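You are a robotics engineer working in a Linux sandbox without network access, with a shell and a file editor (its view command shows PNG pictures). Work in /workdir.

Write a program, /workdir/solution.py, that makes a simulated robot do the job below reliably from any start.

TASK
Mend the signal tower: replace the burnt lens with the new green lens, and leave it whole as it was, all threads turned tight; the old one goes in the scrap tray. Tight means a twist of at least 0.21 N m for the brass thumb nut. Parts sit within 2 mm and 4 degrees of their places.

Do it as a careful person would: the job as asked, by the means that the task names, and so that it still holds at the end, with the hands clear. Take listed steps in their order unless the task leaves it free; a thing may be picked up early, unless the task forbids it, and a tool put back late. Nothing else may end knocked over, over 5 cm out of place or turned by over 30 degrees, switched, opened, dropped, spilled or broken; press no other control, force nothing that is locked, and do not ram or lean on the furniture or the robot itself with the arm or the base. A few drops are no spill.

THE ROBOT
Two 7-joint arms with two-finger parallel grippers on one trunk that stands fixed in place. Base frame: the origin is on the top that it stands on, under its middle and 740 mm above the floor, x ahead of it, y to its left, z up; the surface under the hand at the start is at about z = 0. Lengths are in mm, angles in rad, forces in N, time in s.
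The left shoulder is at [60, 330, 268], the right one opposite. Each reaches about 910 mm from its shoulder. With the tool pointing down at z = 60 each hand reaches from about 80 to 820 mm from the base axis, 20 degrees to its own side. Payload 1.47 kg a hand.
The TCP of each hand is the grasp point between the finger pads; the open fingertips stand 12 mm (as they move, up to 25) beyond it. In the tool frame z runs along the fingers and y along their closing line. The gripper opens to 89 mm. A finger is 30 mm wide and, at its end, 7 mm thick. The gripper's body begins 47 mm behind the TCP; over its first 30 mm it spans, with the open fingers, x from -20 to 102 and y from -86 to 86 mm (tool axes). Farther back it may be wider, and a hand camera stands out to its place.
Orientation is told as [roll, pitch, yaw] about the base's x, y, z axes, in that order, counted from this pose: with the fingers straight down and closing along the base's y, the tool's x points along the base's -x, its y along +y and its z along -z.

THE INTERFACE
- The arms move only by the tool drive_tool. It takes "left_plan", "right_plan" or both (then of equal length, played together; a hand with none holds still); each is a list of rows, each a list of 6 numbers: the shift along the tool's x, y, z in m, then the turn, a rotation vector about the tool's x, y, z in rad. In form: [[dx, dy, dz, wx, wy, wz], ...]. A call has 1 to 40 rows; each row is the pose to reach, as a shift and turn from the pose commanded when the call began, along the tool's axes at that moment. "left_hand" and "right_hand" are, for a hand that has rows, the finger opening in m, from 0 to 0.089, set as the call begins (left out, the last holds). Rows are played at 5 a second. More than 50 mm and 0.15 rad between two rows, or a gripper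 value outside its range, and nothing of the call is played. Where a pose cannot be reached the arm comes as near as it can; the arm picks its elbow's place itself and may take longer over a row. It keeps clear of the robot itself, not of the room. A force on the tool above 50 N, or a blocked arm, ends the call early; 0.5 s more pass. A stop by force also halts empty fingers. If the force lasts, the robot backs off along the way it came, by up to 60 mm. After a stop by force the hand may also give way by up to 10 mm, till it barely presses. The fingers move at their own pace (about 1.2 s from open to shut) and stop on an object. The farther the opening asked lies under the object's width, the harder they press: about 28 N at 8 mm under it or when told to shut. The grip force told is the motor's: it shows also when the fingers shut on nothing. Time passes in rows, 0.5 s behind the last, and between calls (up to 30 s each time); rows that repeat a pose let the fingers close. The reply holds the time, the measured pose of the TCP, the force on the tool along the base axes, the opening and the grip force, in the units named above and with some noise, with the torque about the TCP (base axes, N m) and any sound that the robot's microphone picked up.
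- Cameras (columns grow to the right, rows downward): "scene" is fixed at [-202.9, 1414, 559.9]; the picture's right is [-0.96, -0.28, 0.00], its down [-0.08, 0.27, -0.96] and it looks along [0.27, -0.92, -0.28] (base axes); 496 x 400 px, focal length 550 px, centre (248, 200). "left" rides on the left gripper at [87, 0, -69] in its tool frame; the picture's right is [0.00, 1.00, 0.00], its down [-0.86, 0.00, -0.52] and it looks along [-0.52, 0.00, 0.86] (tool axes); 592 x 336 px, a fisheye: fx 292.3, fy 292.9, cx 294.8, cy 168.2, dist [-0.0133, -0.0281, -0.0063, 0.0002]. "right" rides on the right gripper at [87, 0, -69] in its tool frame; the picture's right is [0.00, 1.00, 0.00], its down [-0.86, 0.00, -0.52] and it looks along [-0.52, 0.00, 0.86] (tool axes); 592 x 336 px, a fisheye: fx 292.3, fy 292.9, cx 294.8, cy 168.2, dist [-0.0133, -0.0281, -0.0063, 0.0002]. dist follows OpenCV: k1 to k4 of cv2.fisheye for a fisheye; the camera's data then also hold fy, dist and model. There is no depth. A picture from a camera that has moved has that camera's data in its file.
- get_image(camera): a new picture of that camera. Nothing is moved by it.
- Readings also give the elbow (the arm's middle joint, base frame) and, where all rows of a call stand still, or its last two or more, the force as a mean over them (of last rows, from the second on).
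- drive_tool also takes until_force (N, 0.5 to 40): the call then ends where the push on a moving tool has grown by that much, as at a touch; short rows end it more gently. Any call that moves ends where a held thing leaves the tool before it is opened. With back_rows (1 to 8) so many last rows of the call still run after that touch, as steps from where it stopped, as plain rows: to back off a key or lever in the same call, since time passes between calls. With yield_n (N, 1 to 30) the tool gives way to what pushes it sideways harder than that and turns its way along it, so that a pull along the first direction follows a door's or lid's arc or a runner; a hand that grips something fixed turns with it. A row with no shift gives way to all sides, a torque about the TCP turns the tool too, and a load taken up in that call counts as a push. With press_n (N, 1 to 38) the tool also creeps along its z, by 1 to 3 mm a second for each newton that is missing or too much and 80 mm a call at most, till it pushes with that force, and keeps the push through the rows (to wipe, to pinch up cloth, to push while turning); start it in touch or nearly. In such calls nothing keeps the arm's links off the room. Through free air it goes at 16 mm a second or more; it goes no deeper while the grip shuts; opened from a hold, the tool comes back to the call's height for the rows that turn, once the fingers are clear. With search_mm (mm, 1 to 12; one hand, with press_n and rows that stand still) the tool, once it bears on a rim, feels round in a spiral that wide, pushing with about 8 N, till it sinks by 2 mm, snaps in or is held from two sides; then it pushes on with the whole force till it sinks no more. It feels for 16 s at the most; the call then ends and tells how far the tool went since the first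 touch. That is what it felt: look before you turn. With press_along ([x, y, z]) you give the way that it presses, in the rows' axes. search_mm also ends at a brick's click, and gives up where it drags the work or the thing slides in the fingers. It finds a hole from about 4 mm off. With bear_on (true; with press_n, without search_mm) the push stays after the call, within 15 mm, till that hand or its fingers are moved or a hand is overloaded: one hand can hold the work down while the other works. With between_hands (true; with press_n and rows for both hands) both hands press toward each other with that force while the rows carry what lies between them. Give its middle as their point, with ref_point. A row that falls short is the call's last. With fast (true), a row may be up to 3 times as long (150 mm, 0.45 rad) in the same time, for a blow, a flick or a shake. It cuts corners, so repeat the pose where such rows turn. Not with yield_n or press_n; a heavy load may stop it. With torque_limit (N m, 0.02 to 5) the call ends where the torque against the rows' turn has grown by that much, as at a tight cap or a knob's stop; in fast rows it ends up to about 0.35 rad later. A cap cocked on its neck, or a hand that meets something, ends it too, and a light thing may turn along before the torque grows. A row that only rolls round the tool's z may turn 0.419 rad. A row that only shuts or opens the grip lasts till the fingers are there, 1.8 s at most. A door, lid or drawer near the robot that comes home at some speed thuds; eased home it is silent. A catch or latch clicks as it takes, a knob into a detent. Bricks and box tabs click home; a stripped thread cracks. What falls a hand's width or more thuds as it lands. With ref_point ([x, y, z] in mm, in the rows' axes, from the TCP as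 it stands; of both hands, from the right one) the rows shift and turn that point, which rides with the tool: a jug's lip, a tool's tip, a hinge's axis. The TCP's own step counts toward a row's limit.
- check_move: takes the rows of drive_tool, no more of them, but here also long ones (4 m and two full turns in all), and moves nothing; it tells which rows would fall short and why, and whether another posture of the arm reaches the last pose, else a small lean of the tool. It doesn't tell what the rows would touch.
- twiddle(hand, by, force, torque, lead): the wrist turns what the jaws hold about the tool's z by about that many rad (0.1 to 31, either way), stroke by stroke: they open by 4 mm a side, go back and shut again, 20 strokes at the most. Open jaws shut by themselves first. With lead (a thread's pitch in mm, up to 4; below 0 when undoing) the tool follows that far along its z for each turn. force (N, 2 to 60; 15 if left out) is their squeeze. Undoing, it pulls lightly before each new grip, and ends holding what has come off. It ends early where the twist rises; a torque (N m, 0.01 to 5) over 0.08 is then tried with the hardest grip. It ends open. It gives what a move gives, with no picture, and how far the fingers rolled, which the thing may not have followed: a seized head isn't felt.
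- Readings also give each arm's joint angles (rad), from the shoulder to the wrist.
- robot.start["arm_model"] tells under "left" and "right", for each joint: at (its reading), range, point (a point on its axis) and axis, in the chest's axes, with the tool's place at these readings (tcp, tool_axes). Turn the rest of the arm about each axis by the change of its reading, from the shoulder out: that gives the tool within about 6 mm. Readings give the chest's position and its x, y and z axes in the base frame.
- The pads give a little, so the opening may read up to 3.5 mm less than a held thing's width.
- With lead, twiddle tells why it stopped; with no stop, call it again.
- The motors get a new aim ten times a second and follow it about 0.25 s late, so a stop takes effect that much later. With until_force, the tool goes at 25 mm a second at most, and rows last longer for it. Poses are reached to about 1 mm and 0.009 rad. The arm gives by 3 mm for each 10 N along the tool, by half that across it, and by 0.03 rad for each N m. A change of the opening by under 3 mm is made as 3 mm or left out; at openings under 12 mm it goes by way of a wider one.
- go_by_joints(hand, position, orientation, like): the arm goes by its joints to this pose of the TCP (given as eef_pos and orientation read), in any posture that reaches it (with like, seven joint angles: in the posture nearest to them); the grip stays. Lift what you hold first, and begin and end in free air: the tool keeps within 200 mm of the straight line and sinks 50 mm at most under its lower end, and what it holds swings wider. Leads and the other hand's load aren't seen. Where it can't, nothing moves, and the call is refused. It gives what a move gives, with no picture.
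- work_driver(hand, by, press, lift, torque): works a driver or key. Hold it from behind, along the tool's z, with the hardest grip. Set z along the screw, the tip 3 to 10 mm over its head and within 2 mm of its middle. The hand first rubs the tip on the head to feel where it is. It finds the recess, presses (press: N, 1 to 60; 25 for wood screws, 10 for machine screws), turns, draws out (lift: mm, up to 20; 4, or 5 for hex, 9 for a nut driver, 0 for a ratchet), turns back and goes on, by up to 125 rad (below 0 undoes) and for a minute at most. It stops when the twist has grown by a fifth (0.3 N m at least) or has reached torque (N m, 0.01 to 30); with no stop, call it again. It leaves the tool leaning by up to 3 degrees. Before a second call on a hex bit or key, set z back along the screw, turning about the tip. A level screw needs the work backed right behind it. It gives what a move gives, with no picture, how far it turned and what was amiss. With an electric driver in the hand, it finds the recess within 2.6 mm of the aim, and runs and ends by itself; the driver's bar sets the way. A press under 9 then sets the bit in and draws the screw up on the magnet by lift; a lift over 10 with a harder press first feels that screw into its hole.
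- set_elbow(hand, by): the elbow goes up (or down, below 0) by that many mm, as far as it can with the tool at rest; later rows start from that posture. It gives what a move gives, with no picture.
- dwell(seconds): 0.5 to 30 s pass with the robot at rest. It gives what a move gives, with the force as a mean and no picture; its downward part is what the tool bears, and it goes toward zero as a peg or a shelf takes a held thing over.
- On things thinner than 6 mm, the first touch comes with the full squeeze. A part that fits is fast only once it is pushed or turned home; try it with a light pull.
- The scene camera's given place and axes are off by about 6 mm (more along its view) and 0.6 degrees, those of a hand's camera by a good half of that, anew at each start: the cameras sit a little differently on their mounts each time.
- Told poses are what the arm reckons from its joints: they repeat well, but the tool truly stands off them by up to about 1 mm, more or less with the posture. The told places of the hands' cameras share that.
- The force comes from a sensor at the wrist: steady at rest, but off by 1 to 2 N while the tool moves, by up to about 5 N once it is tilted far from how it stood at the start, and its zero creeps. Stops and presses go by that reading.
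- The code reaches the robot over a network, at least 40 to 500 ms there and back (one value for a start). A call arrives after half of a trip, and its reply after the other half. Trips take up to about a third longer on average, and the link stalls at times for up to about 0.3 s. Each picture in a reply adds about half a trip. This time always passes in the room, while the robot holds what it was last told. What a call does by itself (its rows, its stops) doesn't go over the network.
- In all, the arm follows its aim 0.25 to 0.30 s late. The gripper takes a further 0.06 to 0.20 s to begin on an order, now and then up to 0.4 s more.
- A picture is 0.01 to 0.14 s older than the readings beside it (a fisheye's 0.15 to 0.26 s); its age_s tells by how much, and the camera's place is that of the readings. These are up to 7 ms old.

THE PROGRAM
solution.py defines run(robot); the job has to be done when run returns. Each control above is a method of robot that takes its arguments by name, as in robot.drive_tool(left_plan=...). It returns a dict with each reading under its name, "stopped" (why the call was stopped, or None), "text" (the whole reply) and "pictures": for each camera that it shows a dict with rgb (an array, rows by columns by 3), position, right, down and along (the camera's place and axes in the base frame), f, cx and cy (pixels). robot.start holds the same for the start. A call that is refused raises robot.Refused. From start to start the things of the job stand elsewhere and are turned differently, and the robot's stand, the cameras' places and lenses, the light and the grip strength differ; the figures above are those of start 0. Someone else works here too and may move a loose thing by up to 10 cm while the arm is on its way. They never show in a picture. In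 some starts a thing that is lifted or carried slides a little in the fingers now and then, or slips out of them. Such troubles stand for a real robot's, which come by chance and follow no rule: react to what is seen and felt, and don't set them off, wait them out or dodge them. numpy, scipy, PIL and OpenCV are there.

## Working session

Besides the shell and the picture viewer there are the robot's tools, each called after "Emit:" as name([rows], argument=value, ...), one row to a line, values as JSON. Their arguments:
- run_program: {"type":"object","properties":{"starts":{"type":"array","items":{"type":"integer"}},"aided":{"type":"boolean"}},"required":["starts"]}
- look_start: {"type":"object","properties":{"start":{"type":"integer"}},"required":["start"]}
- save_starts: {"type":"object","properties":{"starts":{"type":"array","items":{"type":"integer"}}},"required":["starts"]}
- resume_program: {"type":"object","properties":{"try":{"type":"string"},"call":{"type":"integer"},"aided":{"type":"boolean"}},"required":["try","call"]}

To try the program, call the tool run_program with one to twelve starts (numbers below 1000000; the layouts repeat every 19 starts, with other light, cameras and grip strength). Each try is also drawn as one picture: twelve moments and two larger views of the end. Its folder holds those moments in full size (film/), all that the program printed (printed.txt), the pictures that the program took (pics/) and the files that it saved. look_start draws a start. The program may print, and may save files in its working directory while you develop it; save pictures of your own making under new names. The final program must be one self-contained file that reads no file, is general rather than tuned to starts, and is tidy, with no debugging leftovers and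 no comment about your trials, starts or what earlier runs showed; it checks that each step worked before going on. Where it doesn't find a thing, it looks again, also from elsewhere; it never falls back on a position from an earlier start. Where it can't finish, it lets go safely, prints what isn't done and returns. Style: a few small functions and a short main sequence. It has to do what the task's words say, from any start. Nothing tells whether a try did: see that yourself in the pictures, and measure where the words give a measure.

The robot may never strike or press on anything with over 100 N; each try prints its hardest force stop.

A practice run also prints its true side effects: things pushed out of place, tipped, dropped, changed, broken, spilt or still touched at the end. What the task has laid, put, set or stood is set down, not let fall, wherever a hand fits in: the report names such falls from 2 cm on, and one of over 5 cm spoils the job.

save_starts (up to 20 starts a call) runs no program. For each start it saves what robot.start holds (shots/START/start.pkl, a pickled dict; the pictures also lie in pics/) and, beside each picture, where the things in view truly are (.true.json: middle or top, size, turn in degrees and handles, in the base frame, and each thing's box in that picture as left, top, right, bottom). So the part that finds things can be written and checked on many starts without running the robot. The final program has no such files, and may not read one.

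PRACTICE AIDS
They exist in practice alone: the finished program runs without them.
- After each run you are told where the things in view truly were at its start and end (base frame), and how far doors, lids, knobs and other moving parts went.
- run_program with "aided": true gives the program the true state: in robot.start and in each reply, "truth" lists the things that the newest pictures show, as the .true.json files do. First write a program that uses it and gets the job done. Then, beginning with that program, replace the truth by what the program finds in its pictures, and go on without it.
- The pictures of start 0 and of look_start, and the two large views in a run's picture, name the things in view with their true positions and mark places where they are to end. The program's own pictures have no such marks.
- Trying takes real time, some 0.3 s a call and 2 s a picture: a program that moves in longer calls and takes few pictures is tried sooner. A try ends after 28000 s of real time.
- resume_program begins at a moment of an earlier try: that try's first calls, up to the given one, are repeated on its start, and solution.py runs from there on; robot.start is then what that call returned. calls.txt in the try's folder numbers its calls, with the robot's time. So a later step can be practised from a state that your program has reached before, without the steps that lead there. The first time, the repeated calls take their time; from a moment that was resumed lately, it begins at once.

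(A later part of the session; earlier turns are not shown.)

```bash
cd /workdir; ls; ls dev runs; wc -l dev/main.py; sed -n 1,330p dev/main.py
```

```text
dev
pics
runs
shots
solution.py
start0
view
dev:
aided1.py
aided2_body.py
browse.py
colours.py
drops.py
ev.sh
kin.py
lib0.py
lib1.py
main.py
main_022.py
main_027.py
mont.py
probe_palm.py
probe_reach.py
probe_torque.py
show.py
trace.py
vis0.py
vis1.py

runs:
002_start2
003_start0
004_start3
005_start3
006_start3
007_start3
008_start11
009_start19
009_start21
009_start22
009_start23
009_start24
009_start26
009_start28
009_start29
009_start31
009_start33
009_start35
009_start37
010_start21
011_start21
012_start3
013_start3
014_start3
015_start3
016_start38
016_start39
016_start40
016_start42
016_start43
016_start44
017_start44
018_start43
019_start43
020_start45
020_start46
020_start47
020_start48
020_start49
020_start50
020_start51
020_start52
020_start53
020_start54
020_start55
020_start56
021_start46
022_start57
022_start58
023_start57
023_start60
023_start61
023_start62
023_start63
023_start64
023_start66
023_start70
023_start71
023_start72
023_start73
023_start75
024_start76
024_start79
024_start80
024_start81
024_start82
024_start83
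024_start89
024_start90
024_start91
024_start92
024_start94
025_start82
026_start76
027_start103
027_start105
027_start106
027_start107
027_start95
027_start96
027_start97
028_start114
028_start117
028_start121
028_start126
028_start127
028_start129
028_start131
030_start103
030_start105
030_start106
030_start107
030_start132
030_start95
030_start96
030_start97
031_start106
031_start107
031_start134
031_start137
031_start138
031_start139
031_start141
031_start143
031_start147
031_start96
952 dev/main.py
"""Mend the signal tower: swap its burnt lens for the green one.

Lengths are in mm and angles in rad, in the base frame. The right hand does the work
and its camera does the looking. A pose is [x, y, z, yaw, tilt]: the hand leans by
`tilt` toward the direction `yaw`.
"""
from contextlib import suppress

import cv2
import numpy as np
from scipy.ndimage import maximum_filter1d
from scipy.spatial.transform import Rotation

UP = np.array([0.0, 0.0, 1.0])
LEAN = 0.52                    # the tilt at which the camera looks straight down
BACKWARD, FORWARD = -0.57, 1.0  # two tilts a quarter turn apart
HUB = [290, 40, 360, -1.2, LEAN]
LOOKOUTS = [[300, -150, 400, -1.2, LEAN], [290, 110, 400, -1.2, LEAN],
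            [150, 30, 400, -0.6, LEAN], [200, -130, 400, -0.3, LEAN],
            [330, 260, 400, -2.4, LEAN], [130, 160, 400, -0.3, LEAN]]
SHOULDER = np.array([60.0, -330.0])
MAST_FOOT = [(0, 0, 55, 120), (50, 0, 35, 120)]  # obstacles are (x, y, radius, height)
TRUNK = np.array(MAST_FOOT + [(-30, 0, 40, 700), (60, 330, 90, 700), (60, -330, 90, 700)])
SIDES = (-1.0, -2.5, 0.3)      # the yaw that the hand prefers: at first, and after mishaps
STROKE = (-3.4, -0.5)          # the yaws between which the nut is turned
THREAD = 5.5                   # how far the nut runs down from loose to tight
SNUG, FIRM = 0.23, 0.34        # N m: the twist that must be felt, and the one then tried for
BORE = 3.2
TRAY_FLOOR = 4
YAWS = np.arange(32) * np.pi / 16
TRIES = 14

# Ranges of log(red/green), log(blue/green) and log(brightness), less the table's own.
COLOURS = {
    'table': ((-0.09, 0.09), (-0.1, 0.11), (-1.2, 1)),
    'black': ((-0.35, 0.15), (0.08, 1), (-9, -0.6)),
    'hole': ((-9, 9), (-9, 9), (-9, -1.0)),
    'grey': ((-0.3, 0.05), (0.11, 1), (-1.15, 0.1)),
    'brass': ((-0.1, 0.32), (-9, -0.33), (-9, 9)),
    'burnt': ((-0.03, 0.3), (-0.6, -0.08), (-9, -0.15)),
    'orange': ((0.2, 0.7), (-9, -0.42), (-9, 9)),
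    'red': ((0.45, 9), (-0.4, 9), (-9, 9)),
    'green': ((-9, -0.33), (-9, 0.1), (-9, 9)),
}
INDEX = {colour: i for i, colour in enumerate([None, *COLOURS])}
CELL = 5
GRID = np.stack(np.meshgrid(np.arange(-100, 600, CELL), np.arange(-500, 500, CELL),
                            indexing='ij'), -1).astype(float)


class Mishap(Exception):
    """A step went wrong and can be tried again."""


class Stuck(Exception):
    """The job cannot go on."""


class Part:
    """A round part of the tower, and where it is believed to be."""

    def __init__(self, name, colour, profile, seat, tilt, grip, collar=None):
        self.name, self.colour, self.collar = name, colour, collar
        self.profile = profile  # corners (radius, height, colour from there on)
        self.seat = seat        # the height of its middle when laid on the tower
        self.tilt, self.grip = tilt, np.array(grip)  # TCP from its middle, at yaw 0
        self.radius, self.half = np.max([corner[:2] for corner in profile], axis=0)
        self.centre, self.axis = None, UP

    def rest_height(self, axis):
        return self.half * abs(axis[2]) + self.radius * np.hypot(*axis[:2])


def lens(colour, seat):
    profile = [(0, -20, 'black'), (20, -20, 'black'), (20, -16, 'black'), (25, -16, 'black'),
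               (25, -15, colour), (25, 20, colour), (20.5, 20, colour), (20.5, 16, 'black'),
               (0, 16, None)]
    # The lean and the offset keep the palm clear of the rod.
    return Part(f'{colour} lens', colour, profile, seat, LEAN, (10, 0, 15))


def disc(name, colour, seat, radius, half, collar, bevel):
    """A bored disc with a narrower collar underneath."""
    profile = [(0, -half, 'hole'), (BORE, -half, colour), (collar, -half, colour), (collar, 4 - half, colour),
               (radius, 4 - half, colour), (radius, half - bevel, colour), (radius - bevel, half - bevel, colour),
               (radius - bevel, half, colour), (BORE, half, 'hole'), (0, half, None)]
    return Part(name, colour, profile, seat, 0, (0, 0, 19.5), collar)


def tower_parts():
    """The nut, the cover and the red, orange, burnt and green lenses."""
    return [disc('nut', 'brass', 179, radius=13.8, half=7.5, collar=8, bevel=0),
            disc('cover', 'grey', 157, radius=25, half=9, collar=20, bevel=2.5),
            lens('red', 132), lens('orange', 96), lens('burnt', 60), lens('green', 60)]


def tool_axes(yaw, tilt):
    return Rotation.from_euler('yz', [tilt, yaw]).as_matrix() @ np.diag([-1.0, 1.0, -1.0])


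def level(heading):
    return np.array([np.cos(heading), np.sin(heading), 0.0])


# ---------------------------------------------------------------- seeing

class View:
    """A picture of the hand's camera: each pixel's ray, and its match (-1 to 1) to each colour."""

    def __init__(self, picture, camera_shift, fingers):
        self.axes = Rotation.from_matrix([picture[k] for k in ('right', 'down', 'along')]).as_matrix()
        self.eye = picture['position'] + camera_shift @ self.axes
        self.focal = np.array([picture['f'], picture['fy']])
        self.middle = np.array([picture['cx'], picture['cy']])
        self.distortion = np.array(picture['dist'], float)
        flat = (np.dstack(np.indices(picture['rgb'].shape[:2])[::-1]) - self.middle) / self.focal
        radius = np.linalg.norm(flat, axis=2, keepdims=True) + 1e-9
        angles = np.linspace(0, 1.4, 400)
        angle = np.interp(radius, self.bend(angles), angles)
        self.rays = np.dstack([flat / radius * np.sin(angle), np.cos(angle)]) @ self.axes
        clear = (angle[..., 0] < 0.97).astype(np.uint8)
        for corners in fingers:
            cv2.fillConvexPoly(clear, cv2.convexHull(self.project(corners).astype(np.int32)), 0)
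        self.clear = clear > 0
        logs = np.log(picture['rgb'].astype(np.float32) + 8)
        self.tone = np.dstack([logs[..., 0] - logs[..., 1], logs[..., 2] - logs[..., 1], logs.max(2)])
        self.match = np.zeros((len(INDEX), *clear.shape), np.float32)

    def bend(self, angle):
        return angle * np.polyval([*self.distortion[::-1], 1], angle ** 2)

    def project(self, points):
        local = (points - self.eye) @ self.axes.T
        radius = np.linalg.norm(local[..., :2], axis=-1, keepdims=True) + 1e-9
        angle = np.minimum(np.arctan2(radius, local[..., 2:]), 1.4)
        return (self.middle + self.focal * local[..., :2] / radius * self.bend(angle)).astype(np.float32)

    def classify(self, table_tone):
        tone = self.tone - table_tone
        for colour, ranges in COLOURS.items():
            low, high = np.float32(ranges).T
            inside = np.minimum(tone - low, high - tone) / np.float32([0.06, 0.06, 0.15])
            match = np.clip(inside.min(2), -1, 1)
            if colour in ('burnt', 'orange'):  # the gleam on a lens's ribs hides these colours
                match = cv2.morphologyEx(match, cv2.MORPH_CLOSE, np.ones((5, 5)))
            self.match[INDEX[colour]] = match * self.clear
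        black, dark = self.match[INDEX['black']], self.match[INDEX['hole']]
        np.maximum(black, dark.clip(max=0.3), out=black)  # black takes on the tint of things nearby

    def from_above(self, image, z):
        """The image laid out on GRID, as if all in it were at the height z."""
        pixels = self.project(np.dstack([GRID, np.full(GRID.shape[:2], z)]))
        return cv2.remap(image.astype(np.float32), pixels, None, cv2.INTER_LINEAR)


def colour_maps(views, colour, z):
    return np.array([view.from_above(view.match[INDEX[colour]].clip(0), z) for view in views])


def paint(profile, centre, axis, eye, rays):
    """The index of the colour that each ray would show of a round body; 0 where it misses."""
    offset = eye - centre
    height, climb = offset @ axis, rays @ axis
    a, b, c = 1 - climb ** 2, rays @ offset - height * climb, offset @ offset - height ** 2
    nearest, shown = np.full(len(rays), np.inf), np.zeros(len(rays), int)
    with np.errstate(all='ignore'):
        for (r0, z0, colour), (r1, z1, _) in zip(profile, profile[1:]):
            if z0 == z1:
                reach = (z0 - height) / climb
                square = np.abs((a * reach + 2 * b) * reach + c)
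                hit = (square - r0 ** 2) * (square - r1 ** 2) <= 0
            else:
                reach = (-b - np.sign(z1 - z0) * np.sqrt(b * b - a * (c - r0 ** 2))) / a
                hit = (height + reach * climb - z0) * (height + reach * climb - z1) <= 0
            hit &= (reach < nearest) & (colour is not None)
            nearest[hit], shown[hit] = reach[hit], INDEX[colour]
    return shown


def patches_round(views, profile, centre, samples):
    """For each view, its eye and the rays and matches of some pixels on and around a body."""
    size = max(np.hypot(r, z) for r, z, _ in profile) + 14
    patches = []
    for view in views:
        toward = centre - view.eye
        distance = np.linalg.norm(toward)
        near = view.clear & (view.rays @ toward > distance * np.cos(size / distance))
        chosen = np.random.default_rng(0).permutation(np.flatnonzero(near))[:samples]
        patches.append((view.eye, view.rays.reshape(-1, 3)[chosen],
                        view.match.reshape(len(INDEX), -1)[:, chosen]))
    return patches


def quality_of(views, profile, centre, axis):
    """How well a body's main colours match (up to 1), less the share of its own colour around it."""
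    patches = patches_round(views, profile, centre, 6000)
    shown = np.concatenate([paint(profile, centre, axis, eye, rays) for eye, rays, _ in patches])
    match, area = np.hstack([match for _, _, match in patches]), np.count_nonzero(shown)
    own = next(INDEX[colour] for _, _, colour in profile if colour not in ('black', 'hole'))
    if np.sum(shown == own) < 20 or area == len(shown):
        return 0
    main = [i for i in range(1, len(INDEX)) if i == own or np.sum(shown == i) > area / 4]
    spill = match[own, shown == 0].clip(0).mean()
    return np.mean([match[i, shown == i].mean() for i in main]) - 4 * max(spill - 0.1, 0)


def fit(views, profile, starts, shifts=np.eye(3)[:2], turns=(), samples=6000):
    """Moves a body from each (centre, axis) till it matches the views best.

    Returns the best one's quality, centre and axis."""
    patches = patches_round(views, profile, starts[0][0], samples)

    def score(centre, axis):
        return sum(np.take_along_axis(match, paint(profile, centre, axis, eye, rays)[None], 0).sum()
                   for eye, rays, match in patches), centre, axis

    def climb(start):
        best, step = score(*start), 4.0
        while step > 0.1:
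            before = best[0]
            for shift, turn in [(s, 0 * UP) for s in shifts] + [(0 * UP, t / 25) for t in turns]:
                for way in (step, -step):
                    axis = best[2] + way * np.cross(turn, best[2])
                    trial = score(best[1] + way * shift, axis / np.linalg.norm(axis))
                    if trial[0] > best[0] and np.linalg.norm(trial[1] - start[0]) < 25:
                        best = trial
                        break
            step /= 1 if best[0] > before else 2
        return best

    _, centre, axis = max(map(climb, starts), key=lambda result: result[0])
    return quality_of(views, profile, centre, axis), centre, axis


def blobs(plan, allowed, count):
    """The places of the strongest part-sized blobs in a map."""
    strength = (cv2.GaussianBlur(plan, (0, 0), 2.8) - cv2.GaussianBlur(plan, (0, 0), 7)) * allowed
    peaks = (strength == cv2.dilate(strength, np.ones((9, 9)))) & (strength > 0.03)
    return GRID[peaks][np.argsort(-strength[peaks])[:count]]


def identify(views, part, xy):
    """Fits a part near xy standing, upside down or lying; returns quality, centre and axis."""
    axes = [UP, -UP] + [level(heading) for heading in np.arange(8) * np.pi / 4]
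    starts = [(np.r_[xy, part.rest_height(axis)], axis) for axis in axes]
    return fit(views, part.profile, starts, turns=[UP], samples=2500)


def collar_shows(view, part, centre):
    """Whether the rim of a flat disc's collar is seen around its bore, as when it is upside down."""
    face = [(7, part.half, part.colour), (BORE, part.half, 'hole'), (0, part.half, None)]
    top = fit([view], face, [(centre, UP)])[1] + part.half * UP
    rings = top + np.multiply.outer(part.collar + np.linspace(-1.5, 1.5, 5), [level(a) for a in np.arange(96) * np.pi / 48])
    brightness = cv2.remap(view.tone, view.project(rings), None, cv2.INTER_LINEAR)[..., 2]
    return np.ptp(brightness.reshape(5, 12, 8).mean(2), axis=0).mean() > 0.075


def refine(views, part, centre, axis):
    """Fits a part that is about there, but may have toppled; returns quality, centre and axis."""
    floor = centre - part.rest_height(axis) * UP
    starts = [(floor + part.rest_height(way) * UP, way) for way in (axis, UP, -UP)]
    quality, centre, axis = fit(views, part.profile, starts, turns=[UP])
    if part.collar and abs(axis[2]) > 0.7:
        axis = -UP if any(collar_shows(view, part, centre) for view in views) else UP
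        return fit(views, part.profile, [(centre, axis)])
    return quality, centre, axis


def bulky(mask, width):
    circle = cv2.getStructuringElement(cv2.MORPH_ELLIPSE, (width // CELL | 1,) * 2)
    return cv2.morphologyEx(mask.astype(np.uint8), cv2.MORPH_OPEN, circle) > 0


def distance_to(xy):
    return np.linalg.norm(GRID - xy[:2], axis=2)


# ---------------------------------------------------------------- moving

def wrist_bearing(pose):
    """The direction and distance of the wrist from the arm's base."""
    offset = pose[:2] + 247 * np.sin(pose[4]) * level(pose[3])[:2] - SHOULDER
    return np.arctan2(offset[1], offset[0]), np.linalg.norm(offset)


def unwound(pose):
    """The pose with its yaw counted as the last joint turns; its stop lies at the wrist's bearing."""
    pose = np.array(pose, float)
    bearing = wrist_bearing(pose)[0]
    pose[3] = bearing - (bearing - pose[3]) % (2 * np.pi)
    return pose


def path_through(poses, step):
    """Poses at most `step` apart that lead from the first of these through the others."""
    path = []
    for start, end in zip(poses, poses[1:]):
        change = np.subtract(end, start)
        count = max(1, np.linalg.norm(change[:3]) / step, np.linalg.norm(change[3:]) / 0.12)
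        path.append(np.linspace(start, end, int(np.ceil(count)) + 1)[1:])
    return np.vstack(path)


class Hand:
    """The right hand and its camera."""

    def __init__(self, robot):
        self.robot = robot
        self.load = None      # the held part's middle and axis, in the tool frame
        self.width = 0        # the finger gap on that part
        self.camera_shift = np.zeros(3)
        self.table_tone = None
        self.note(robot.start)

    def note(self, reply, aim=None):
        """Keeps track of the commanded pose: `aim`, drawn toward the measured one."""
        self.reply, self.gap = reply, reply['right_finger_gap']
        self.tcp = np.array(reply['right_eef_pos'], float)
        self.axes = Rotation.from_euler('xyz', reply['right_orientation']).as_matrix() @ tool_axes(0, 0)
        if aim is None:
            _, tilt, yaw = reply['right_orientation']
            self.pose, self.aim = unwound([*self.tcp, yaw, tilt]), (self.tcp, self.axes)
        else:
            mean = Rotation.from_matrix([self.axes, tool_axes(*aim[3:])]).mean().as_matrix()
            self.pose, self.aim = np.array(aim, float), ((self.tcp + aim[:3]) / 2, mean)
        if self.load is not None and ('left the tool' in (reply['stopped'] or '') or self.gap < self.width - 5):
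            self.load = None
            raise Mishap('it slipped out of the fingers')

    def rows(self, poses):
```

```bash
cd /workdir; sed -n 330,660p dev/main.py
```

```text
    def rows(self, poses):
        """The poses as rows, led in by more where the hand was knocked far off its pose."""
        position, axes = self.aim
        rows = [[*((pose[:3] - position) @ axes / 1000),
                 *Rotation.from_matrix(axes.T @ tool_axes(*pose[3:])).as_rotvec()] for pose in poses]
        lead_in = np.linspace(0, rows[0], int(np.linalg.norm(rows[0][3:]) / 0.145) + 1, endpoint=False)
        return lead_in[1:].tolist() + rows

    def can_follow(self, *poses):
        path = path_through([self.pose, *poses], 30)
        some = path[np.linspace(0, len(path) - 1, min(len(path), 30)).round().astype(int)]
        try:
            return 'every row' in self.robot.check_move(right_plan=self.rows(some)[-40:])['text']
        except self.robot.Refused:
            return False

    def move(self, *poses, step=30, touch=None):
        """Goes through the poses. Going up or down with `touch` (N), it stops at a touch and tells so."""
        path = path_through([self.pose, *poses], step)
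        guard = {'until_force': touch} if touch else {}
        for stretch in np.array_split(path, np.ceil(len(path) / (40 if touch else 24))):
            reply = self.robot.drive_tool(right_plan=self.rows(stretch), **guard)
            end, stopped = stretch[-1], reply['stopped']
            touched = bool(touch and stopped and 'as was asked' in stopped)
            if touched:
                end[2] = reply['right_eef_pos'][2]
            elif not stopped and np.linalg.norm(reply['right_eef_pos'] - end[:3]) > 6:
                stopped = 'the arm fell short'
            self.note(reply, None if stopped and not touched else end)
            if touched:
                return True
            if stopped:
                raise Mishap(stopped)
        return False

    def at_height(self, z):
        return np.r_[self.pose[:2], z, self.pose[3:]]

    def jump(self, pose):
        """Raises the elbow, and goes by the joints into the usual posture for this pose."""
        bearing = wrist_bearing(np.array(pose))[0]
        like = [bearing, 0, 0, 1.7, 0, 1.4, (bearing - pose[3]) % (2 * np.pi) - np.pi]
        with suppress(self.robot.Refused):
            self.note(self.robot.set_elbow(hand='right', by=200))
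        with suppress(self.robot.Refused):
            self.note(self.robot.go_by_joints(hand='right', position=pose[:3],
                                              orientation=[0, pose[4], pose[3]], like=like))

    def set_fingers(self, opening):
        self.load = None
        self.note(self.robot.drive_tool(right_plan=[[0] * 6], right_hand=opening / 1000), self.pose)

    def grip(self, part, width):
        self.set_fingers(max(width - 12, 0))
        if abs(self.gap - width) > 4.5:
            raise Mishap('the fingers did not close on it')
        self.hold(part)

    def hold(self, part):
        self.load, self.width = np.array([part.centre - self.tcp, part.axis]) @ self.axes, self.gap
        part.centre = None

    def release(self, part):
        offset, part.axis = self.load @ self.axes.T
        part.centre = self.tcp + offset
        self.set_fingers(self.width + 18)

    def feel_for_hole(self):
        self.note(self.robot.drive_tool(right_plan=[[0] * 6] * 3, press_n=8, search_mm=5,
                                        press_along=list(-UP @ self.axes)))

    def look(self):
        self.note(self.robot.dwell(seconds=0.5), self.pose)
        fingers = [self.tcp + np.array([(x, side * (self.gap / 2 + y), z) for x in (-17, 17) for y, z in
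                                        ((-1, 27), (10, 27), (-1, -30), (40, -30))]) @ self.axes.T
                   for side in (1, -1)]
        view = View(self.robot.get_image(camera='right')['pictures']['right'], self.camera_shift, fingers)
        if self.table_tone is None:
            ahead = (distance_to(np.array([300, -150])) < 200) & (view.from_above(view.clear, 0) == 1)
            self.table_tone = np.median(view.from_above(view.tone, 0)[ahead], axis=0)
        view.classify(self.table_tone)
        return view

    def spheres(self, pose, opening):
        """Centres and radii of spheres that cover the hand and its load at this pose."""
        side = [(8, 4, 15, 8), (-8, 4, 15, 8), (0, 9, -8, 16), (0, 23, -45, 24)]
        spheres = [(x, s * (opening / 2 + y), z, r) for x, y, z, r in side for s in (1, -1)]
        spheres += [(0, 0, -100, 50), (-45, 0, -105, 25), (88, 0, -82, 22), (0, 0, -170, 45), (0, 0, -240, 60)]
        spheres = np.array(spheres + ([] if self.load is None else [(*self.load[0], 30)]))
        return pose[:3] + spheres[:, :3] @ tool_axes(*pose[3:]).T, spheres[:, 3:]


def park_left_arm(robot):
    """Takes the left arm out of the right one's way."""
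    postures = [(-1.0, 1.9), (1.4, -1.9)]
    for yaw, last_joint in postures[::1 if robot.start['left_joint angles'][6] > 0 else -1]:
        with suppress(robot.Refused):
            return robot.go_by_joints(hand='left', position=[360, 520, 450], orientation=[0, 0, yaw],
                                      like=[1.0, -0.3, -1.4, 1.6, 0, 1.6, last_joint])


# ---------------------------------------------------------------- the bench

class Bench:
    """What is known of the table, and safe ways for the hand over it."""

    def __init__(self, hand):
        self.hand, self.parts = hand, tower_parts()
        self.tower = self.tray = None
        self.bare = self.tall = np.zeros(GRID.shape[:2], bool)
        self.tray_rim = np.zeros((0, 2))
        self.far_edge = np.inf  # the table ends at a wall
        self.side = SIDES[0]
        self.usual_rise = {}  # by seat: how high its part looked before it was taken off

    def on_rod(self, part):
        return part.centre[2] > 45 and np.linalg.norm(part.centre[:2] - self.tower) < 4

    def in_tray(self, xy, margin=0):
        rim = np.float32(self.tray_rim)
        return len(rim) > 0 and cv2.pointPolygonTest(rim, tuple(xy[:2]), True) > -margin

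    def obstacles(self, but=None, tower=True):
        things = [(*xy, 10, 270) for xy in GRID[::3, ::3][self.tall[::3, ::3]]]
        things += [(*xy, 5, 36) for xy in self.tray_rim]
        things += [(*p.centre[:2], p.radius + 2, p.centre[2] + p.rest_height(p.axis)) for p in self.parts
                   if p is not but and p.centre is not None and not self.on_rod(p)]
        things += [(*self.tower, 30, 181)] if tower and self.tower is not None else []
        return np.reshape(things, (-1, 4))

    def offsets(self, pose, opening, things):
        """How far each of the hand's spheres is beside and above each thing, and their radii."""
        centres, radii = self.hand.spheres(pose, opening)
        beside = np.linalg.norm(centres[:, None, :2] - things[:, :2], axis=2) - things[:, 2]
        return beside, centres[:, 2:] - things[:, 3], radii

    def clearance(self, pose, opening, things):
        beside, above, radii = self.offsets(pose, opening, things)
        return (np.hypot(beside.clip(0), above.clip(0)) - radii).min(initial=np.inf)

    def route(self, goal, but=None):
        """Straight up, then across to above the goal, as low as passes over everything."""
        stops = [self.hand.pose, goal]
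        if max(abs(stop[4]) for stop in stops) > LEAN + 0.02:  # turning while it leans far would flip the wrist
            spot = min(stops, key=lambda stop: stop[0])[:3]
            stops[1:1] = np.array([[*spot, *stops[0][3:]], [*spot, stops[0][3], 0],
                                   [*spot, goal[3], 0], [*spot, *goal[3:]]])
        line = np.vstack([stops[0], path_through(stops, 25)])
        things, floor = np.vstack([self.obstacles(but), MAST_FOOT]), []
        for pose in line:
            beside, above, radii = self.offsets(pose, self.hand.gap, things)
            floor.append((pose[2] + 12 + radii - above)[beside < radii + 12].max(initial=100))
        floor = np.maximum(maximum_filter1d(floor, 3), line[:, 2])
        line[:, 2] = np.minimum(np.maximum.accumulate(floor), np.maximum.accumulate(floor[::-1])[::-1])
        return line

    def wall_room(self, pose):
        centres, radii = self.hand.spheres(pose, self.hand.gap)
        return self.far_edge - 12 - (centres[:, :1] + radii).max()

    def passable(self, *poses):
        least = min(0, self.wall_room(poses[0]) - 1)
        return min(map(self.wall_room, poses)) > least and self.hand.can_follow(*poses)

    def unwind(self, but=None):
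        """Takes the arm to free air, and there into its usual posture."""
        way = self.route(np.array(HUB), but)
        self.hand.move(*way if self.passable(*way) else [self.hand.at_height(max(self.hand.pose[2], 330))])
        self.hand.jump(HUB)

    def go_above(self, goals, but=None):
        """Goes to above the first of the goals that the arm can get down to; returns its index."""
        for detour in (False, True):
            if detour:
                self.unwind(but)
            for index, goal in enumerate(goals):
                way = self.route(np.array(goal), but)
                if self.passable(*way, np.array(goal)):
                    self.hand.move(*way)
                    return index
        raise Mishap('the arm cannot reach it')

    def burden(self, pose, opening, things):
        """How awkward a pose is for the arm: infinite where the hand has no room."""
        pose = unwound(pose)
        bearing, span = wrist_bearing(pose)
        room = self.clearance(pose, opening, things)
        if room < -8 or self.wall_room(pose) < 0:
            return np.inf
        cramped = max(0, 10 - self.clearance(pose, opening, TRUNK)) + max(0, 260 - span)
        wound_up = abs(bearing - pose[3] - np.pi) > np.pi - 0.3
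        bent_back = max(0, -pose[4] * np.cos(pose[3] - bearing) - 0.35)
        return (2 * abs(pose[3] - self.side) + 0.15 * cramped + 20 * wound_up + 50 * bent_back
                + max(0, 25 - room) + (room < 2) * (120 - 10 * room))

    def rank(self, choices, opening, things):
        """Of (pose, cost, ...) choices, those with room for the hand, the best first."""
        ranked = [(cost + self.burden(pose, opening, things), unwound(pose), *rest) for pose, cost, *rest in choices]
        return [choice[1:] for choice in sorted(ranked, key=lambda choice: choice[0]) if choice[0] < np.inf]

    def views_from(self, poses):
        """A view from the first of these poses that the hand gets to; an empty list if there is none."""
        try:
            self.go_above([unwound(pose) for pose in poses])
        except Mishap:
            return []
        return [self.hand.look()]


# ---------------------------------------------------------------- finding things

def tower_top(bench):
    """The profile of the tight nut, the cover and the top lens, and the height it is counted from."""
    nut, cover, top_lens = bench.parts[:3]
    origin = nut.seat - THREAD
    return origin, nut.profile + [(r, z + part.seat - origin, colour)
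                                  for part in (cover, top_lens) for r, z, colour in part.profile]


def find_tower(bench, views):
    height, profile = tower_top(bench)
    places = blobs(colour_maps(views, 'brass', height).mean(0), 1, 4)
    fits = [fit(views, profile, [(np.r_[xy, height], UP)]) for xy in places]
    quality, centre, _ = max(fits, key=lambda f: f[0], default=(0, None, None))
    if quality > 0.2:
        bench.tower = centre[:2]


def find_tray(bench, views):
    seen = sum(view.from_above(view.clear, 25) for view in views)
    red = (colour_maps(views, 'red', 25).sum(0) > 0.5 * seen + 0.01).astype(np.uint8)
    for outline in cv2.findContours(red, cv2.RETR_EXTERNAL, cv2.CHAIN_APPROX_NONE)[0]:
        box = cv2.minAreaRect(np.float32(GRID[outline[:, 0, 1], outline[:, 0, 0]]))
        if 90 < min(box[1]) and max(box[1]) < 160 and cv2.contourArea(outline) * CELL ** 2 > 0.7 * np.prod(box[1]):
            corners = cv2.boxPoints(box)
            bench.tray = np.array(box[0])
            bench.tray_rim = np.linspace(corners, np.roll(corners, -1, 0), 12, False, axis=1).reshape(-1, 2)


def survey(bench):
    """Looks over the table: for the tower, the tray, the bare top and the tall things on it."""
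    views = []
    for lookout in LOOKOUTS:
        views += bench.views_from([lookout])
        if len(views) >= 4:
            if bench.tower is None:
                find_tower(bench, views)
            find_tray(bench, views)
            if bench.tower is not None and bench.tray is not None:
                break
    else:
        raise Stuck('the tower or the tray was not found')
    seen = np.max([view.from_above(view.clear, 0) for view in views], axis=0) == 1
    bench.bare = bulky(colour_maps(views, 'table', 0).max(0) > 0.3, 20)
    bench.far_edge = GRID[bulky(bench.bare, 80)][:, 0].max()
    x, y = np.moveaxis(GRID, 2, 0)
    bench.tall = (bulky(seen & ~bench.bare, 70) & (x > 140) & (x < bench.far_edge - 20) & (y > -400)
                  & (distance_to(bench.tower) > 75) & (distance_to(bench.tray) > 105))
    return views


def calibrate(bench):
    """Looks at the tower's top from all round: that gives its axis and the camera's true place."""
    height, profile = tower_top(bench)
    expected, equations, sightings = np.r_[bench.tower, height], [], []
    for yaw, tilt in ((-0.4, LEAN), (-1.9, LEAN), (-3.4, LEAN), (-3.4, 0), (-1.9, 0), (-0.4, 0)):
        for view in bench.views_from([[*bench.tower, 230, y, tilt] for y in (yaw, 0.6 * yaw - 0.7)]):
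            ray = (expected - view.eye) / np.linalg.norm(expected - view.eye)
            shifts = [view.axes[0], np.cross(ray, view.axes[0]), 3 * ray]
            quality, centre, _ = fit([view], profile, [(expected, UP)], shifts, samples=12000)
            if quality > 0.35:
                trust = np.eye(3) - 0.9 * np.outer(ray, ray)  # a direction is seen better than a distance
                equations.append(trust @ np.c_[np.eye(3)[:, :2], -view.axes.T])
                sightings.append(trust @ (centre - height * UP))
    if len(sightings) < 4:
        raise Stuck('the top of the tower could not be made out')
    solution = np.linalg.lstsq(np.vstack(equations), np.concatenate(sightings), rcond=None)[0]
    bench.tower, bench.hand.camera_shift = solution[:2], solution[2:]
    for part in bench.parts[:5]:
        part.centre = np.r_[bench.tower, part.seat]


def candidates(bench, part, views):
    """The places on the table where these views seem to show the part, the likeliest first."""
    allowed = ~bench.tall & (GRID[..., 0] < bench.far_edge)
    allowed &= (distance_to(0 * UP) > 55) & (distance_to(bench.tower) > 35)
    if part.colour == 'red':  # as is the tray
        allowed &= distance_to(bench.tray) > 70
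    fits = [identify([view], part, xy) for view, plan in zip(views, colour_maps(views, part.colour, part.half))
            for xy in blobs(plan, allowed, 4)]
    known = [other.centre[:2] for other in bench.parts if other.centre is not None]
    places = []
    for quality, centre, _ in sorted(fits, key=lambda f: -f[0]):
        is_tray = part.colour == 'red' and bench.in_tray(centre, margin=12)
        if quality > 0.15 and not is_tray and all(np.linalg.norm(centre[:2] - xy) > 20 for xy in known + places):
            places.append(centre[:2])
    return places[:4]


def study(bench, part, xy):
    """Looks closely at a place from two sides; returns the quality, centre and axis of the part there."""
    spot, views = np.minimum(xy, [bench.far_edge - 125, np.inf]), []
    for yaws in ((-0.4, 0.3, -1.2, 0.9), (-3.2, -2.6, -3.9, -2.0)):
        open_yaws = [yaw for yaw in yaws if  # the tower must not stand between the camera and the place
                     np.linalg.norm(np.linspace(xy, spot - 87 * level(yaw)[:2], 6) - bench.tower, axis=1).min() > 45]
        views += bench.views_from([[*spot, 130, yaw, tilt] for tilt in (0, LEAN) for yaw in open_yaws])
    if not views:
        return 0, None, None
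    _, centre, axis = identify(views, part, xy)
    return refine(views, part, centre + bench.in_tray(centre) * TRAY_FLOOR * UP, axis)


def sightings(bench, part, last):
    """Studies one likely place after another: those of a survey, then those seen from elsewhere."""
    bench.unwind()
    for xy in candidates(bench, part, survey(bench)):
        yield study(bench, part, xy)
    for lookout in [[*last, 300, -1.2, LEAN]] + LOOKOUTS[4:]:
        for xy in candidates(bench, part, bench.views_from([lookout])):
            yield study(bench, part, xy)


def rise_on_rod(bench, part, height):
    """How far above this height the part looks on the rod; None where it isn't on it."""
    start = (np.r_[bench.tower, height], UP)
    quality, centre, _ = fit([bench.hand.look()], part.profile, [start], [UP])
    return centre[2] - height if quality > 0.1 else None


def locate(bench, part):
    """Looks for a part: on the rod if it was last there, then all over the table."""
```

```bash
cd /workdir; sed -n 660,1000p dev/main.py
```

```text
    """Looks for a part: on the rod if it was last there, then all over the table."""
    last = (bench.hand.pose if part.centre is None else part.centre)[:2]
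    part.centre = None
    if np.linalg.norm(last - bench.tower) < 40 and part.seat in bench.usual_rise:
        bench.go_above([[*bench.tower, 230, yaw, 0] for yaw in SIDES])
        rise = rise_on_rod(bench, part, part.seat)
        if rise is not None and rise > -15:
            part.centre, part.axis = np.r_[bench.tower, part.seat + rise * (rise > 8)], UP
            if part.name == 'nut' and rise < -7:  # only a nut that is upside down sinks so far
                part.centre[2], part.axis = part.seat - THREAD, -UP
            return
    best = (0.15, None, UP)
    for sighting in sightings(bench, part, last):
        best = max(best, sighting, key=lambda found: found[0])
        if best[0] > 0.4:
            break
    _, part.centre, part.axis = best
    if part.centre is None:
        raise Stuck(f'the {part.name} was not found')


def confirm(bench, part):
    """Looks at a part from just above it, and returns how far off it was believed."""
    quality, centre, axis = refine([bench.hand.look()], part, part.centre, part.axis)
    if quality < 0.05:
        raise Mishap('it is not where it was')
    error = np.linalg.norm(centre - part.centre)
    part.centre, part.axis = centre, axis
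    return error


# ---------------------------------------------------------------- handling parts

def corner_grip(part, axis, tilt):
    """The tool-frame middle of a part that rests with the fingers' lowest corner under its middle."""
    across = 23 * np.sin(tilt) - 15 * np.sign(tilt) * np.cos(tilt)
    above = 23 * np.cos(tilt) + 15 * abs(np.sin(tilt)) - min(part.rest_height(axis) - 2.5, 8)
    return -np.array([across, 0, above]) @ tool_axes(0, tilt)


def grasps(part, centre, axis, on_rod=False):
    """Ways to take the part: (pose, cost, its middle in the tool frame, width, tilt to set it down at).

    A part that lies or is upside down is turned by a quarter, or else first carried to where there is room."""
    width, usual = 2 * part.radius, -part.grip @ tool_axes(0, part.tilt)
    ways = [(yaw, part.tilt, 0, usual, width, part.tilt) for yaw in YAWS if on_rod or axis[2] > 0.7]
    if abs(axis[2]) < 0.7:
        heading = np.arctan2(axis[1], axis[0])
        shallow = np.array([-3, 0, min(19.5, 33 - part.half)])  # the fingers clear the table at both tilts
        ways += [(heading + np.pi, BACKWARD, 0, shallow, width, FORWARD),
                 (heading, FORWARD, 0, shallow, width, BACKWARD)]
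        ways += [(heading + k * np.pi / 2, tilt, 40, corner_grip(part, axis, tilt),
                  2 * part.half if k % 2 else width, tilt) for k in range(4) for tilt in (0, 0.4, 0.8)]
    elif not on_rod:
        ways += [(yaw, BACKWARD, 0, corner_grip(part, axis, BACKWARD), width, FORWARD)
                 for yaw in YAWS if axis[2] < 0]
        ways += [(yaw, tilt, 40, corner_grip(part, axis, tilt), width, tilt)
                 for yaw in YAWS[::2] for tilt in (0.1, 0.4, 0.8)]
    return [([*(centre - tool_axes(yaw, tilt) @ middle), yaw, tilt], cost, middle, width, end)
            for yaw, tilt, cost, middle, width, end in ways]


def pick(bench, part):
    """Takes the part off the rod or the table; returns the tilt at which to set it down."""
    hand, on_rod = bench.hand, bench.on_rod(part)
    for _ in range(3):
        ways = bench.rank(grasps(part, part.centre, part.axis, on_rod), 2 * part.radius + 16,
                          bench.obstacles(part, not on_rod))
        pose, middle, width, end_tilt = ways[bench.go_above([way[0] for way in ways], part)]
        hand.set_fingers(width + 16)
        if on_rod:
            break
        hand.move(pose + [0, 0, 60, 0, 0])
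        believed_axis = part.axis
        if confirm(bench, part) < 8 and part.axis @ believed_axis > 0.97:
            pose[:3] = part.centre - tool_axes(*pose[3:]) @ middle
            break
    else:
        raise Mishap('it keeps moving')
    hand.move(np.r_[pose[:2], hand.pose[2], pose[3:]])
    if hand.move(pose, step=5, touch=6) and hand.pose[2] > pose[2] + 3:
        raise Mishap('the fingers met something')
    if on_rod and part.seat not in bench.usual_rise:
        bench.usual_rise[part.seat] = rise_on_rod(bench, part, part.seat) or 0
    hand.grip(part, width)
    if on_rod and hand.move(hand.at_height(225), step=5, touch=15):
        hand.release(part)
        raise Mishap('it sticks on the rod')
    return end_tilt


def carry(bench, part, centres, tilt, onto_rod=False):
    """Brings the held part above one of these places; returns the pose that sets it there.

    A part that will lie on its side is given a heading from which it can be stood up."""
    hand, things, choices = bench.hand, bench.obstacles(tower=not onto_rod), []
    for rank, centre in enumerate(centres):
        for yaw in YAWS:
            offset, axis = hand.load @ tool_axes(yaw, tilt).T
            after = 0 if abs(axis[2]) > 0.7 else min(
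                40, *(bench.burden(way[0], way[3] + 16, things) for way in grasps(part, centre, axis)[:2]))
            choices.append(([*(centre - offset), yaw, tilt], 3 * rank + 2 * after))
    poses = [way[0] for way in bench.rank(choices, hand.width + 18, things)]
    return poses[bench.go_above(poses)]


def set_down(bench, part, places, tilt, floor=0):
    hand = bench.hand
    height = floor + part.rest_height(tool_axes(0, tilt) @ hand.load[1])
    pose = carry(bench, part, [np.r_[xy, height] for xy in places], tilt)
    hand.move(pose + [0, 0, 60, 0, 0])
    hand.move(pose - [0, 0, 8, 0, 0], step=3, touch=4)
    if hand.pose[2] > pose[2] + 27:
        bench.bare = bench.bare & (distance_to(pose) > 50)
        raise Mishap('something lies in its place')
    hand.release(part)
    x, y, z = part.axis
    part.centre[2], part.axis = height, UP * np.sign(z) if abs(z) > 0.7 else level(np.arctan2(y, x))
    hand.move(hand.at_height(pose[2] + 60))
    confirm(bench, part)


def set_aside(bench, part, tilt):
    """Sets the held part down on the bare table near the tower, with room for the hand around it."""
    things = np.vstack([bench.obstacles(), TRUNK])
    x, y = np.moveaxis(GRID, 2, 0)
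    free = bulky(bench.bare, 80) & (x > 160) & (x < bench.far_edge - 120) & (y > -320) & (y < 200)
    places = GRID[::3, ::3][free[::3, ::3]]
    room = np.linalg.norm(places[:, None] - things[:, :2], axis=2) - things[:, 2]
    spare = (room - np.where(things[:, 3] > 60, 105, 55)).min(1)
    wanted = 5 if (tool_axes(0, tilt) @ bench.hand.load[1])[2] > 0.7 and tilt == part.tilt else 70
    cost = np.linalg.norm(places - bench.tower, axis=1) + 20 * (wanted - spare).clip(0)
    set_down(bench, part, places[np.argsort(cost)[:24:4]], tilt)


def scrap(bench, part, tilt):
    set_down(bench, part, [bench.tray], tilt, TRAY_FLOOR)
    view = bench.hand.look()
    around = (distance_to(part.centre) < 42) & (view.from_above(view.clear, TRAY_FLOOR) == 1)
    if colour_maps([view], 'table', TRAY_FLOOR)[0][around].mean() > 0.1:
        raise Mishap('the tray is no longer there')


def mount(bench, part, tilt):
    """Threads the held part onto the rod and lowers it till it rests."""
    hand, seat = bench.hand, np.r_[bench.tower, part.seat]
    pose = carry(bench, part, [seat], tilt, onto_rod=True)
    for _ in range(3):
        hand.move(hand.at_height(pose[2] - 3), step=3, touch=4)
        rest = hand.pose[2]
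        if rest < pose[2] + 2:
            break
        hand.feel_for_hole()
        if hand.pose[2] > rest - 1.5:
            break
    if hand.pose[2] > pose[2] + 20:
        raise Mishap('it did not go onto the rod')
    felt_seat = abs(hand.pose[2] - pose[2]) < 2
    hand.release(part)
    part.centre, part.axis = seat, UP
    hand.move(np.r_[pose[:2], hand.pose[2], pose[3:]], pose, step=5)
    rise = rise_on_rod(bench, part, part.seat)
    error = np.inf if rise is None else rise - bench.usual_rise[part.seat]
    if error < -7 or error > 2.5 and not felt_seat:
        raise Mishap('it does not sit on its seat')


def move_part(bench, part, deliver):
    """Takes a part from wherever and however it lies, stands it up and delivers it."""
    hand, in_doubt = bench.hand, False
    for attempt in range(TRIES):
        bench.side = SIDES[attempt // 3 % len(SIDES)]
        try:
            if in_doubt and hand.load is not None:
                set_aside(bench, part, hand.pose[4])
            if hand.load is None and (in_doubt or part.centre is None):
                hand.set_fingers(max(hand.gap, 66))
                locate(bench, part)
            in_doubt = False
            tilt = pick(bench, part) if hand.load is None else part.tilt
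            if tilt == part.tilt and (tool_axes(0, tilt) @ hand.load[1])[2] > 0.7:
                return deliver(bench, part, tilt)
            set_aside(bench, part, tilt)
        except (Mishap, hand.robot.Refused) as mishap:
            print(f'The {part.name}: {mishap}; trying again.')
            in_doubt = True
    raise Stuck(f'the {part.name} could not be moved')


def discard(bench, part):
    """Scraps a part; one that lies in the tray where it cannot be taken again may stay there."""
    try:
        move_part(bench, part, scrap)
    except Stuck:
        if part.centre is None or not bench.in_tray(part.centre):
            raise


# ---------------------------------------------------------------- the nut

def stroke(bench, height, way, **limit):
    """Turns the nut by one stroke of the wrist (way 1 tightens, -1 undoes); returns the turns made."""
    hand = bench.hand
    start, end = STROKE[::-way]
    hand.move(np.r_[bench.tower, height, start, 0])
    hand.note(hand.robot.twiddle(hand='right', by=way * abs(end - start), force=30, lead=way, **limit))
    if hand.gap < 23:
        raise Mishap('the nut is no longer between the fingers')
    return abs(hand.pose[3] - start) / (2 * np.pi)


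def unscrew(bench, nut):
    """Undoes the nut till it comes off; it is then in the hand."""
    hand, tight_height, turns = bench.hand, nut.seat - THREAD + nut.grip[2], 0
    bench.go_above([[*bench.tower, tight_height, STROKE[0], 0]])
    hand.set_fingers(44)
    if hand.move(hand.at_height(tight_height), step=5, touch=6):
        raise Stuck('the fingers did not get round the nut')
    bench.usual_rise[nut.seat] = rise_on_rod(bench, nut, nut.seat - THREAD) or 0
    for _ in range(30):
        try:
            turns += stroke(bench, tight_height + min(turns, THREAD), -1)
        except Mishap:
            if turns < THREAD:
                raise
            nut.centre = None  # it came off and got away
            return
        if 'come off' in hand.reply['text']:
            nut.centre = hand.tcp - nut.grip
            hand.hold(nut)
            return
    raise Stuck('the nut did not come off')


def screw_on(bench, nut, tilt):
    """Mounts the nut, runs it down till the wrist feels it tight, turns it firmer, and checks its height."""
    mount(bench, nut, tilt)
    hand, tight_height, turns, snug = bench.hand, nut.seat - THREAD + nut.grip[2], 0, False
    for _ in range(22):
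        turns += stroke(bench, tight_height + max(THREAD - turns, 0), 1, torque=SNUG)
        snug = 'torque asked' in hand.reply['text']
        if snug and turns > THREAD - 1:
            break
    for _ in range(3):
        stroke(bench, tight_height, 1, torque=FIRM)
    hand.set_fingers(44)
    hand.move(np.r_[bench.tower, tight_height, hand.pose[3], 0])
    rise = rise_on_rod(bench, nut, nut.seat - THREAD)
    down = rise is not None and abs(rise - bench.usual_rise[nut.seat]) < 2.5
    if not (snug or down):
        raise Mishap('its thread does not take')
    if not (snug and down):
        raise Stuck('the nut stands too high' if snug else 'the fingers slip before the nut is tight')


# ---------------------------------------------------------------- the job

def look_round(bench, new_lens):
    park_left_arm(bench.hand.robot)
    bench.hand.jump(LOOKOUTS[0])
    survey(bench)
    calibrate(bench)
    locate(bench, new_lens)


def withdraw(hand):
    """Sets down what is still held, and takes the hand away."""
    try:
        if hand.load is not None:
            hand.move(hand.at_height(15), step=4, touch=4)
        hand.set_fingers(max(hand.gap, 66))
        hand.move(hand.at_height(max(hand.pose[2], 330)))
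    except (Mishap, hand.robot.Refused) as mishap:
        print(f'The hand may not be clear: {mishap}')


def run(robot):
    bench = Bench(Hand(robot))
    nut, cover, red, orange, burnt, green = bench.parts
    steps = [('find the things', look_round, green), ('undo the nut', unscrew, nut),
             *[(f'set the {p.name} aside', move_part, p, set_aside) for p in (nut, cover, red, orange)],
             ('scrap the burnt lens', discard, burnt),
             *[(f'fit the {p.name}', move_part, p, mount) for p in (green, orange, red, cover)],
             ('fit and tighten the nut', move_part, nut, screw_on)]
    try:
        while steps:
            _, step, *arguments = steps[0]
            step(bench, *arguments)
            steps.pop(0)
        print('The tower is mended.')
    except (Stuck, Mishap, robot.Refused) as trouble:
        print(f'Stopped, as {trouble}. Not done:', '; '.join(step[0] for step in steps))
    withdraw(bench.hand)
```

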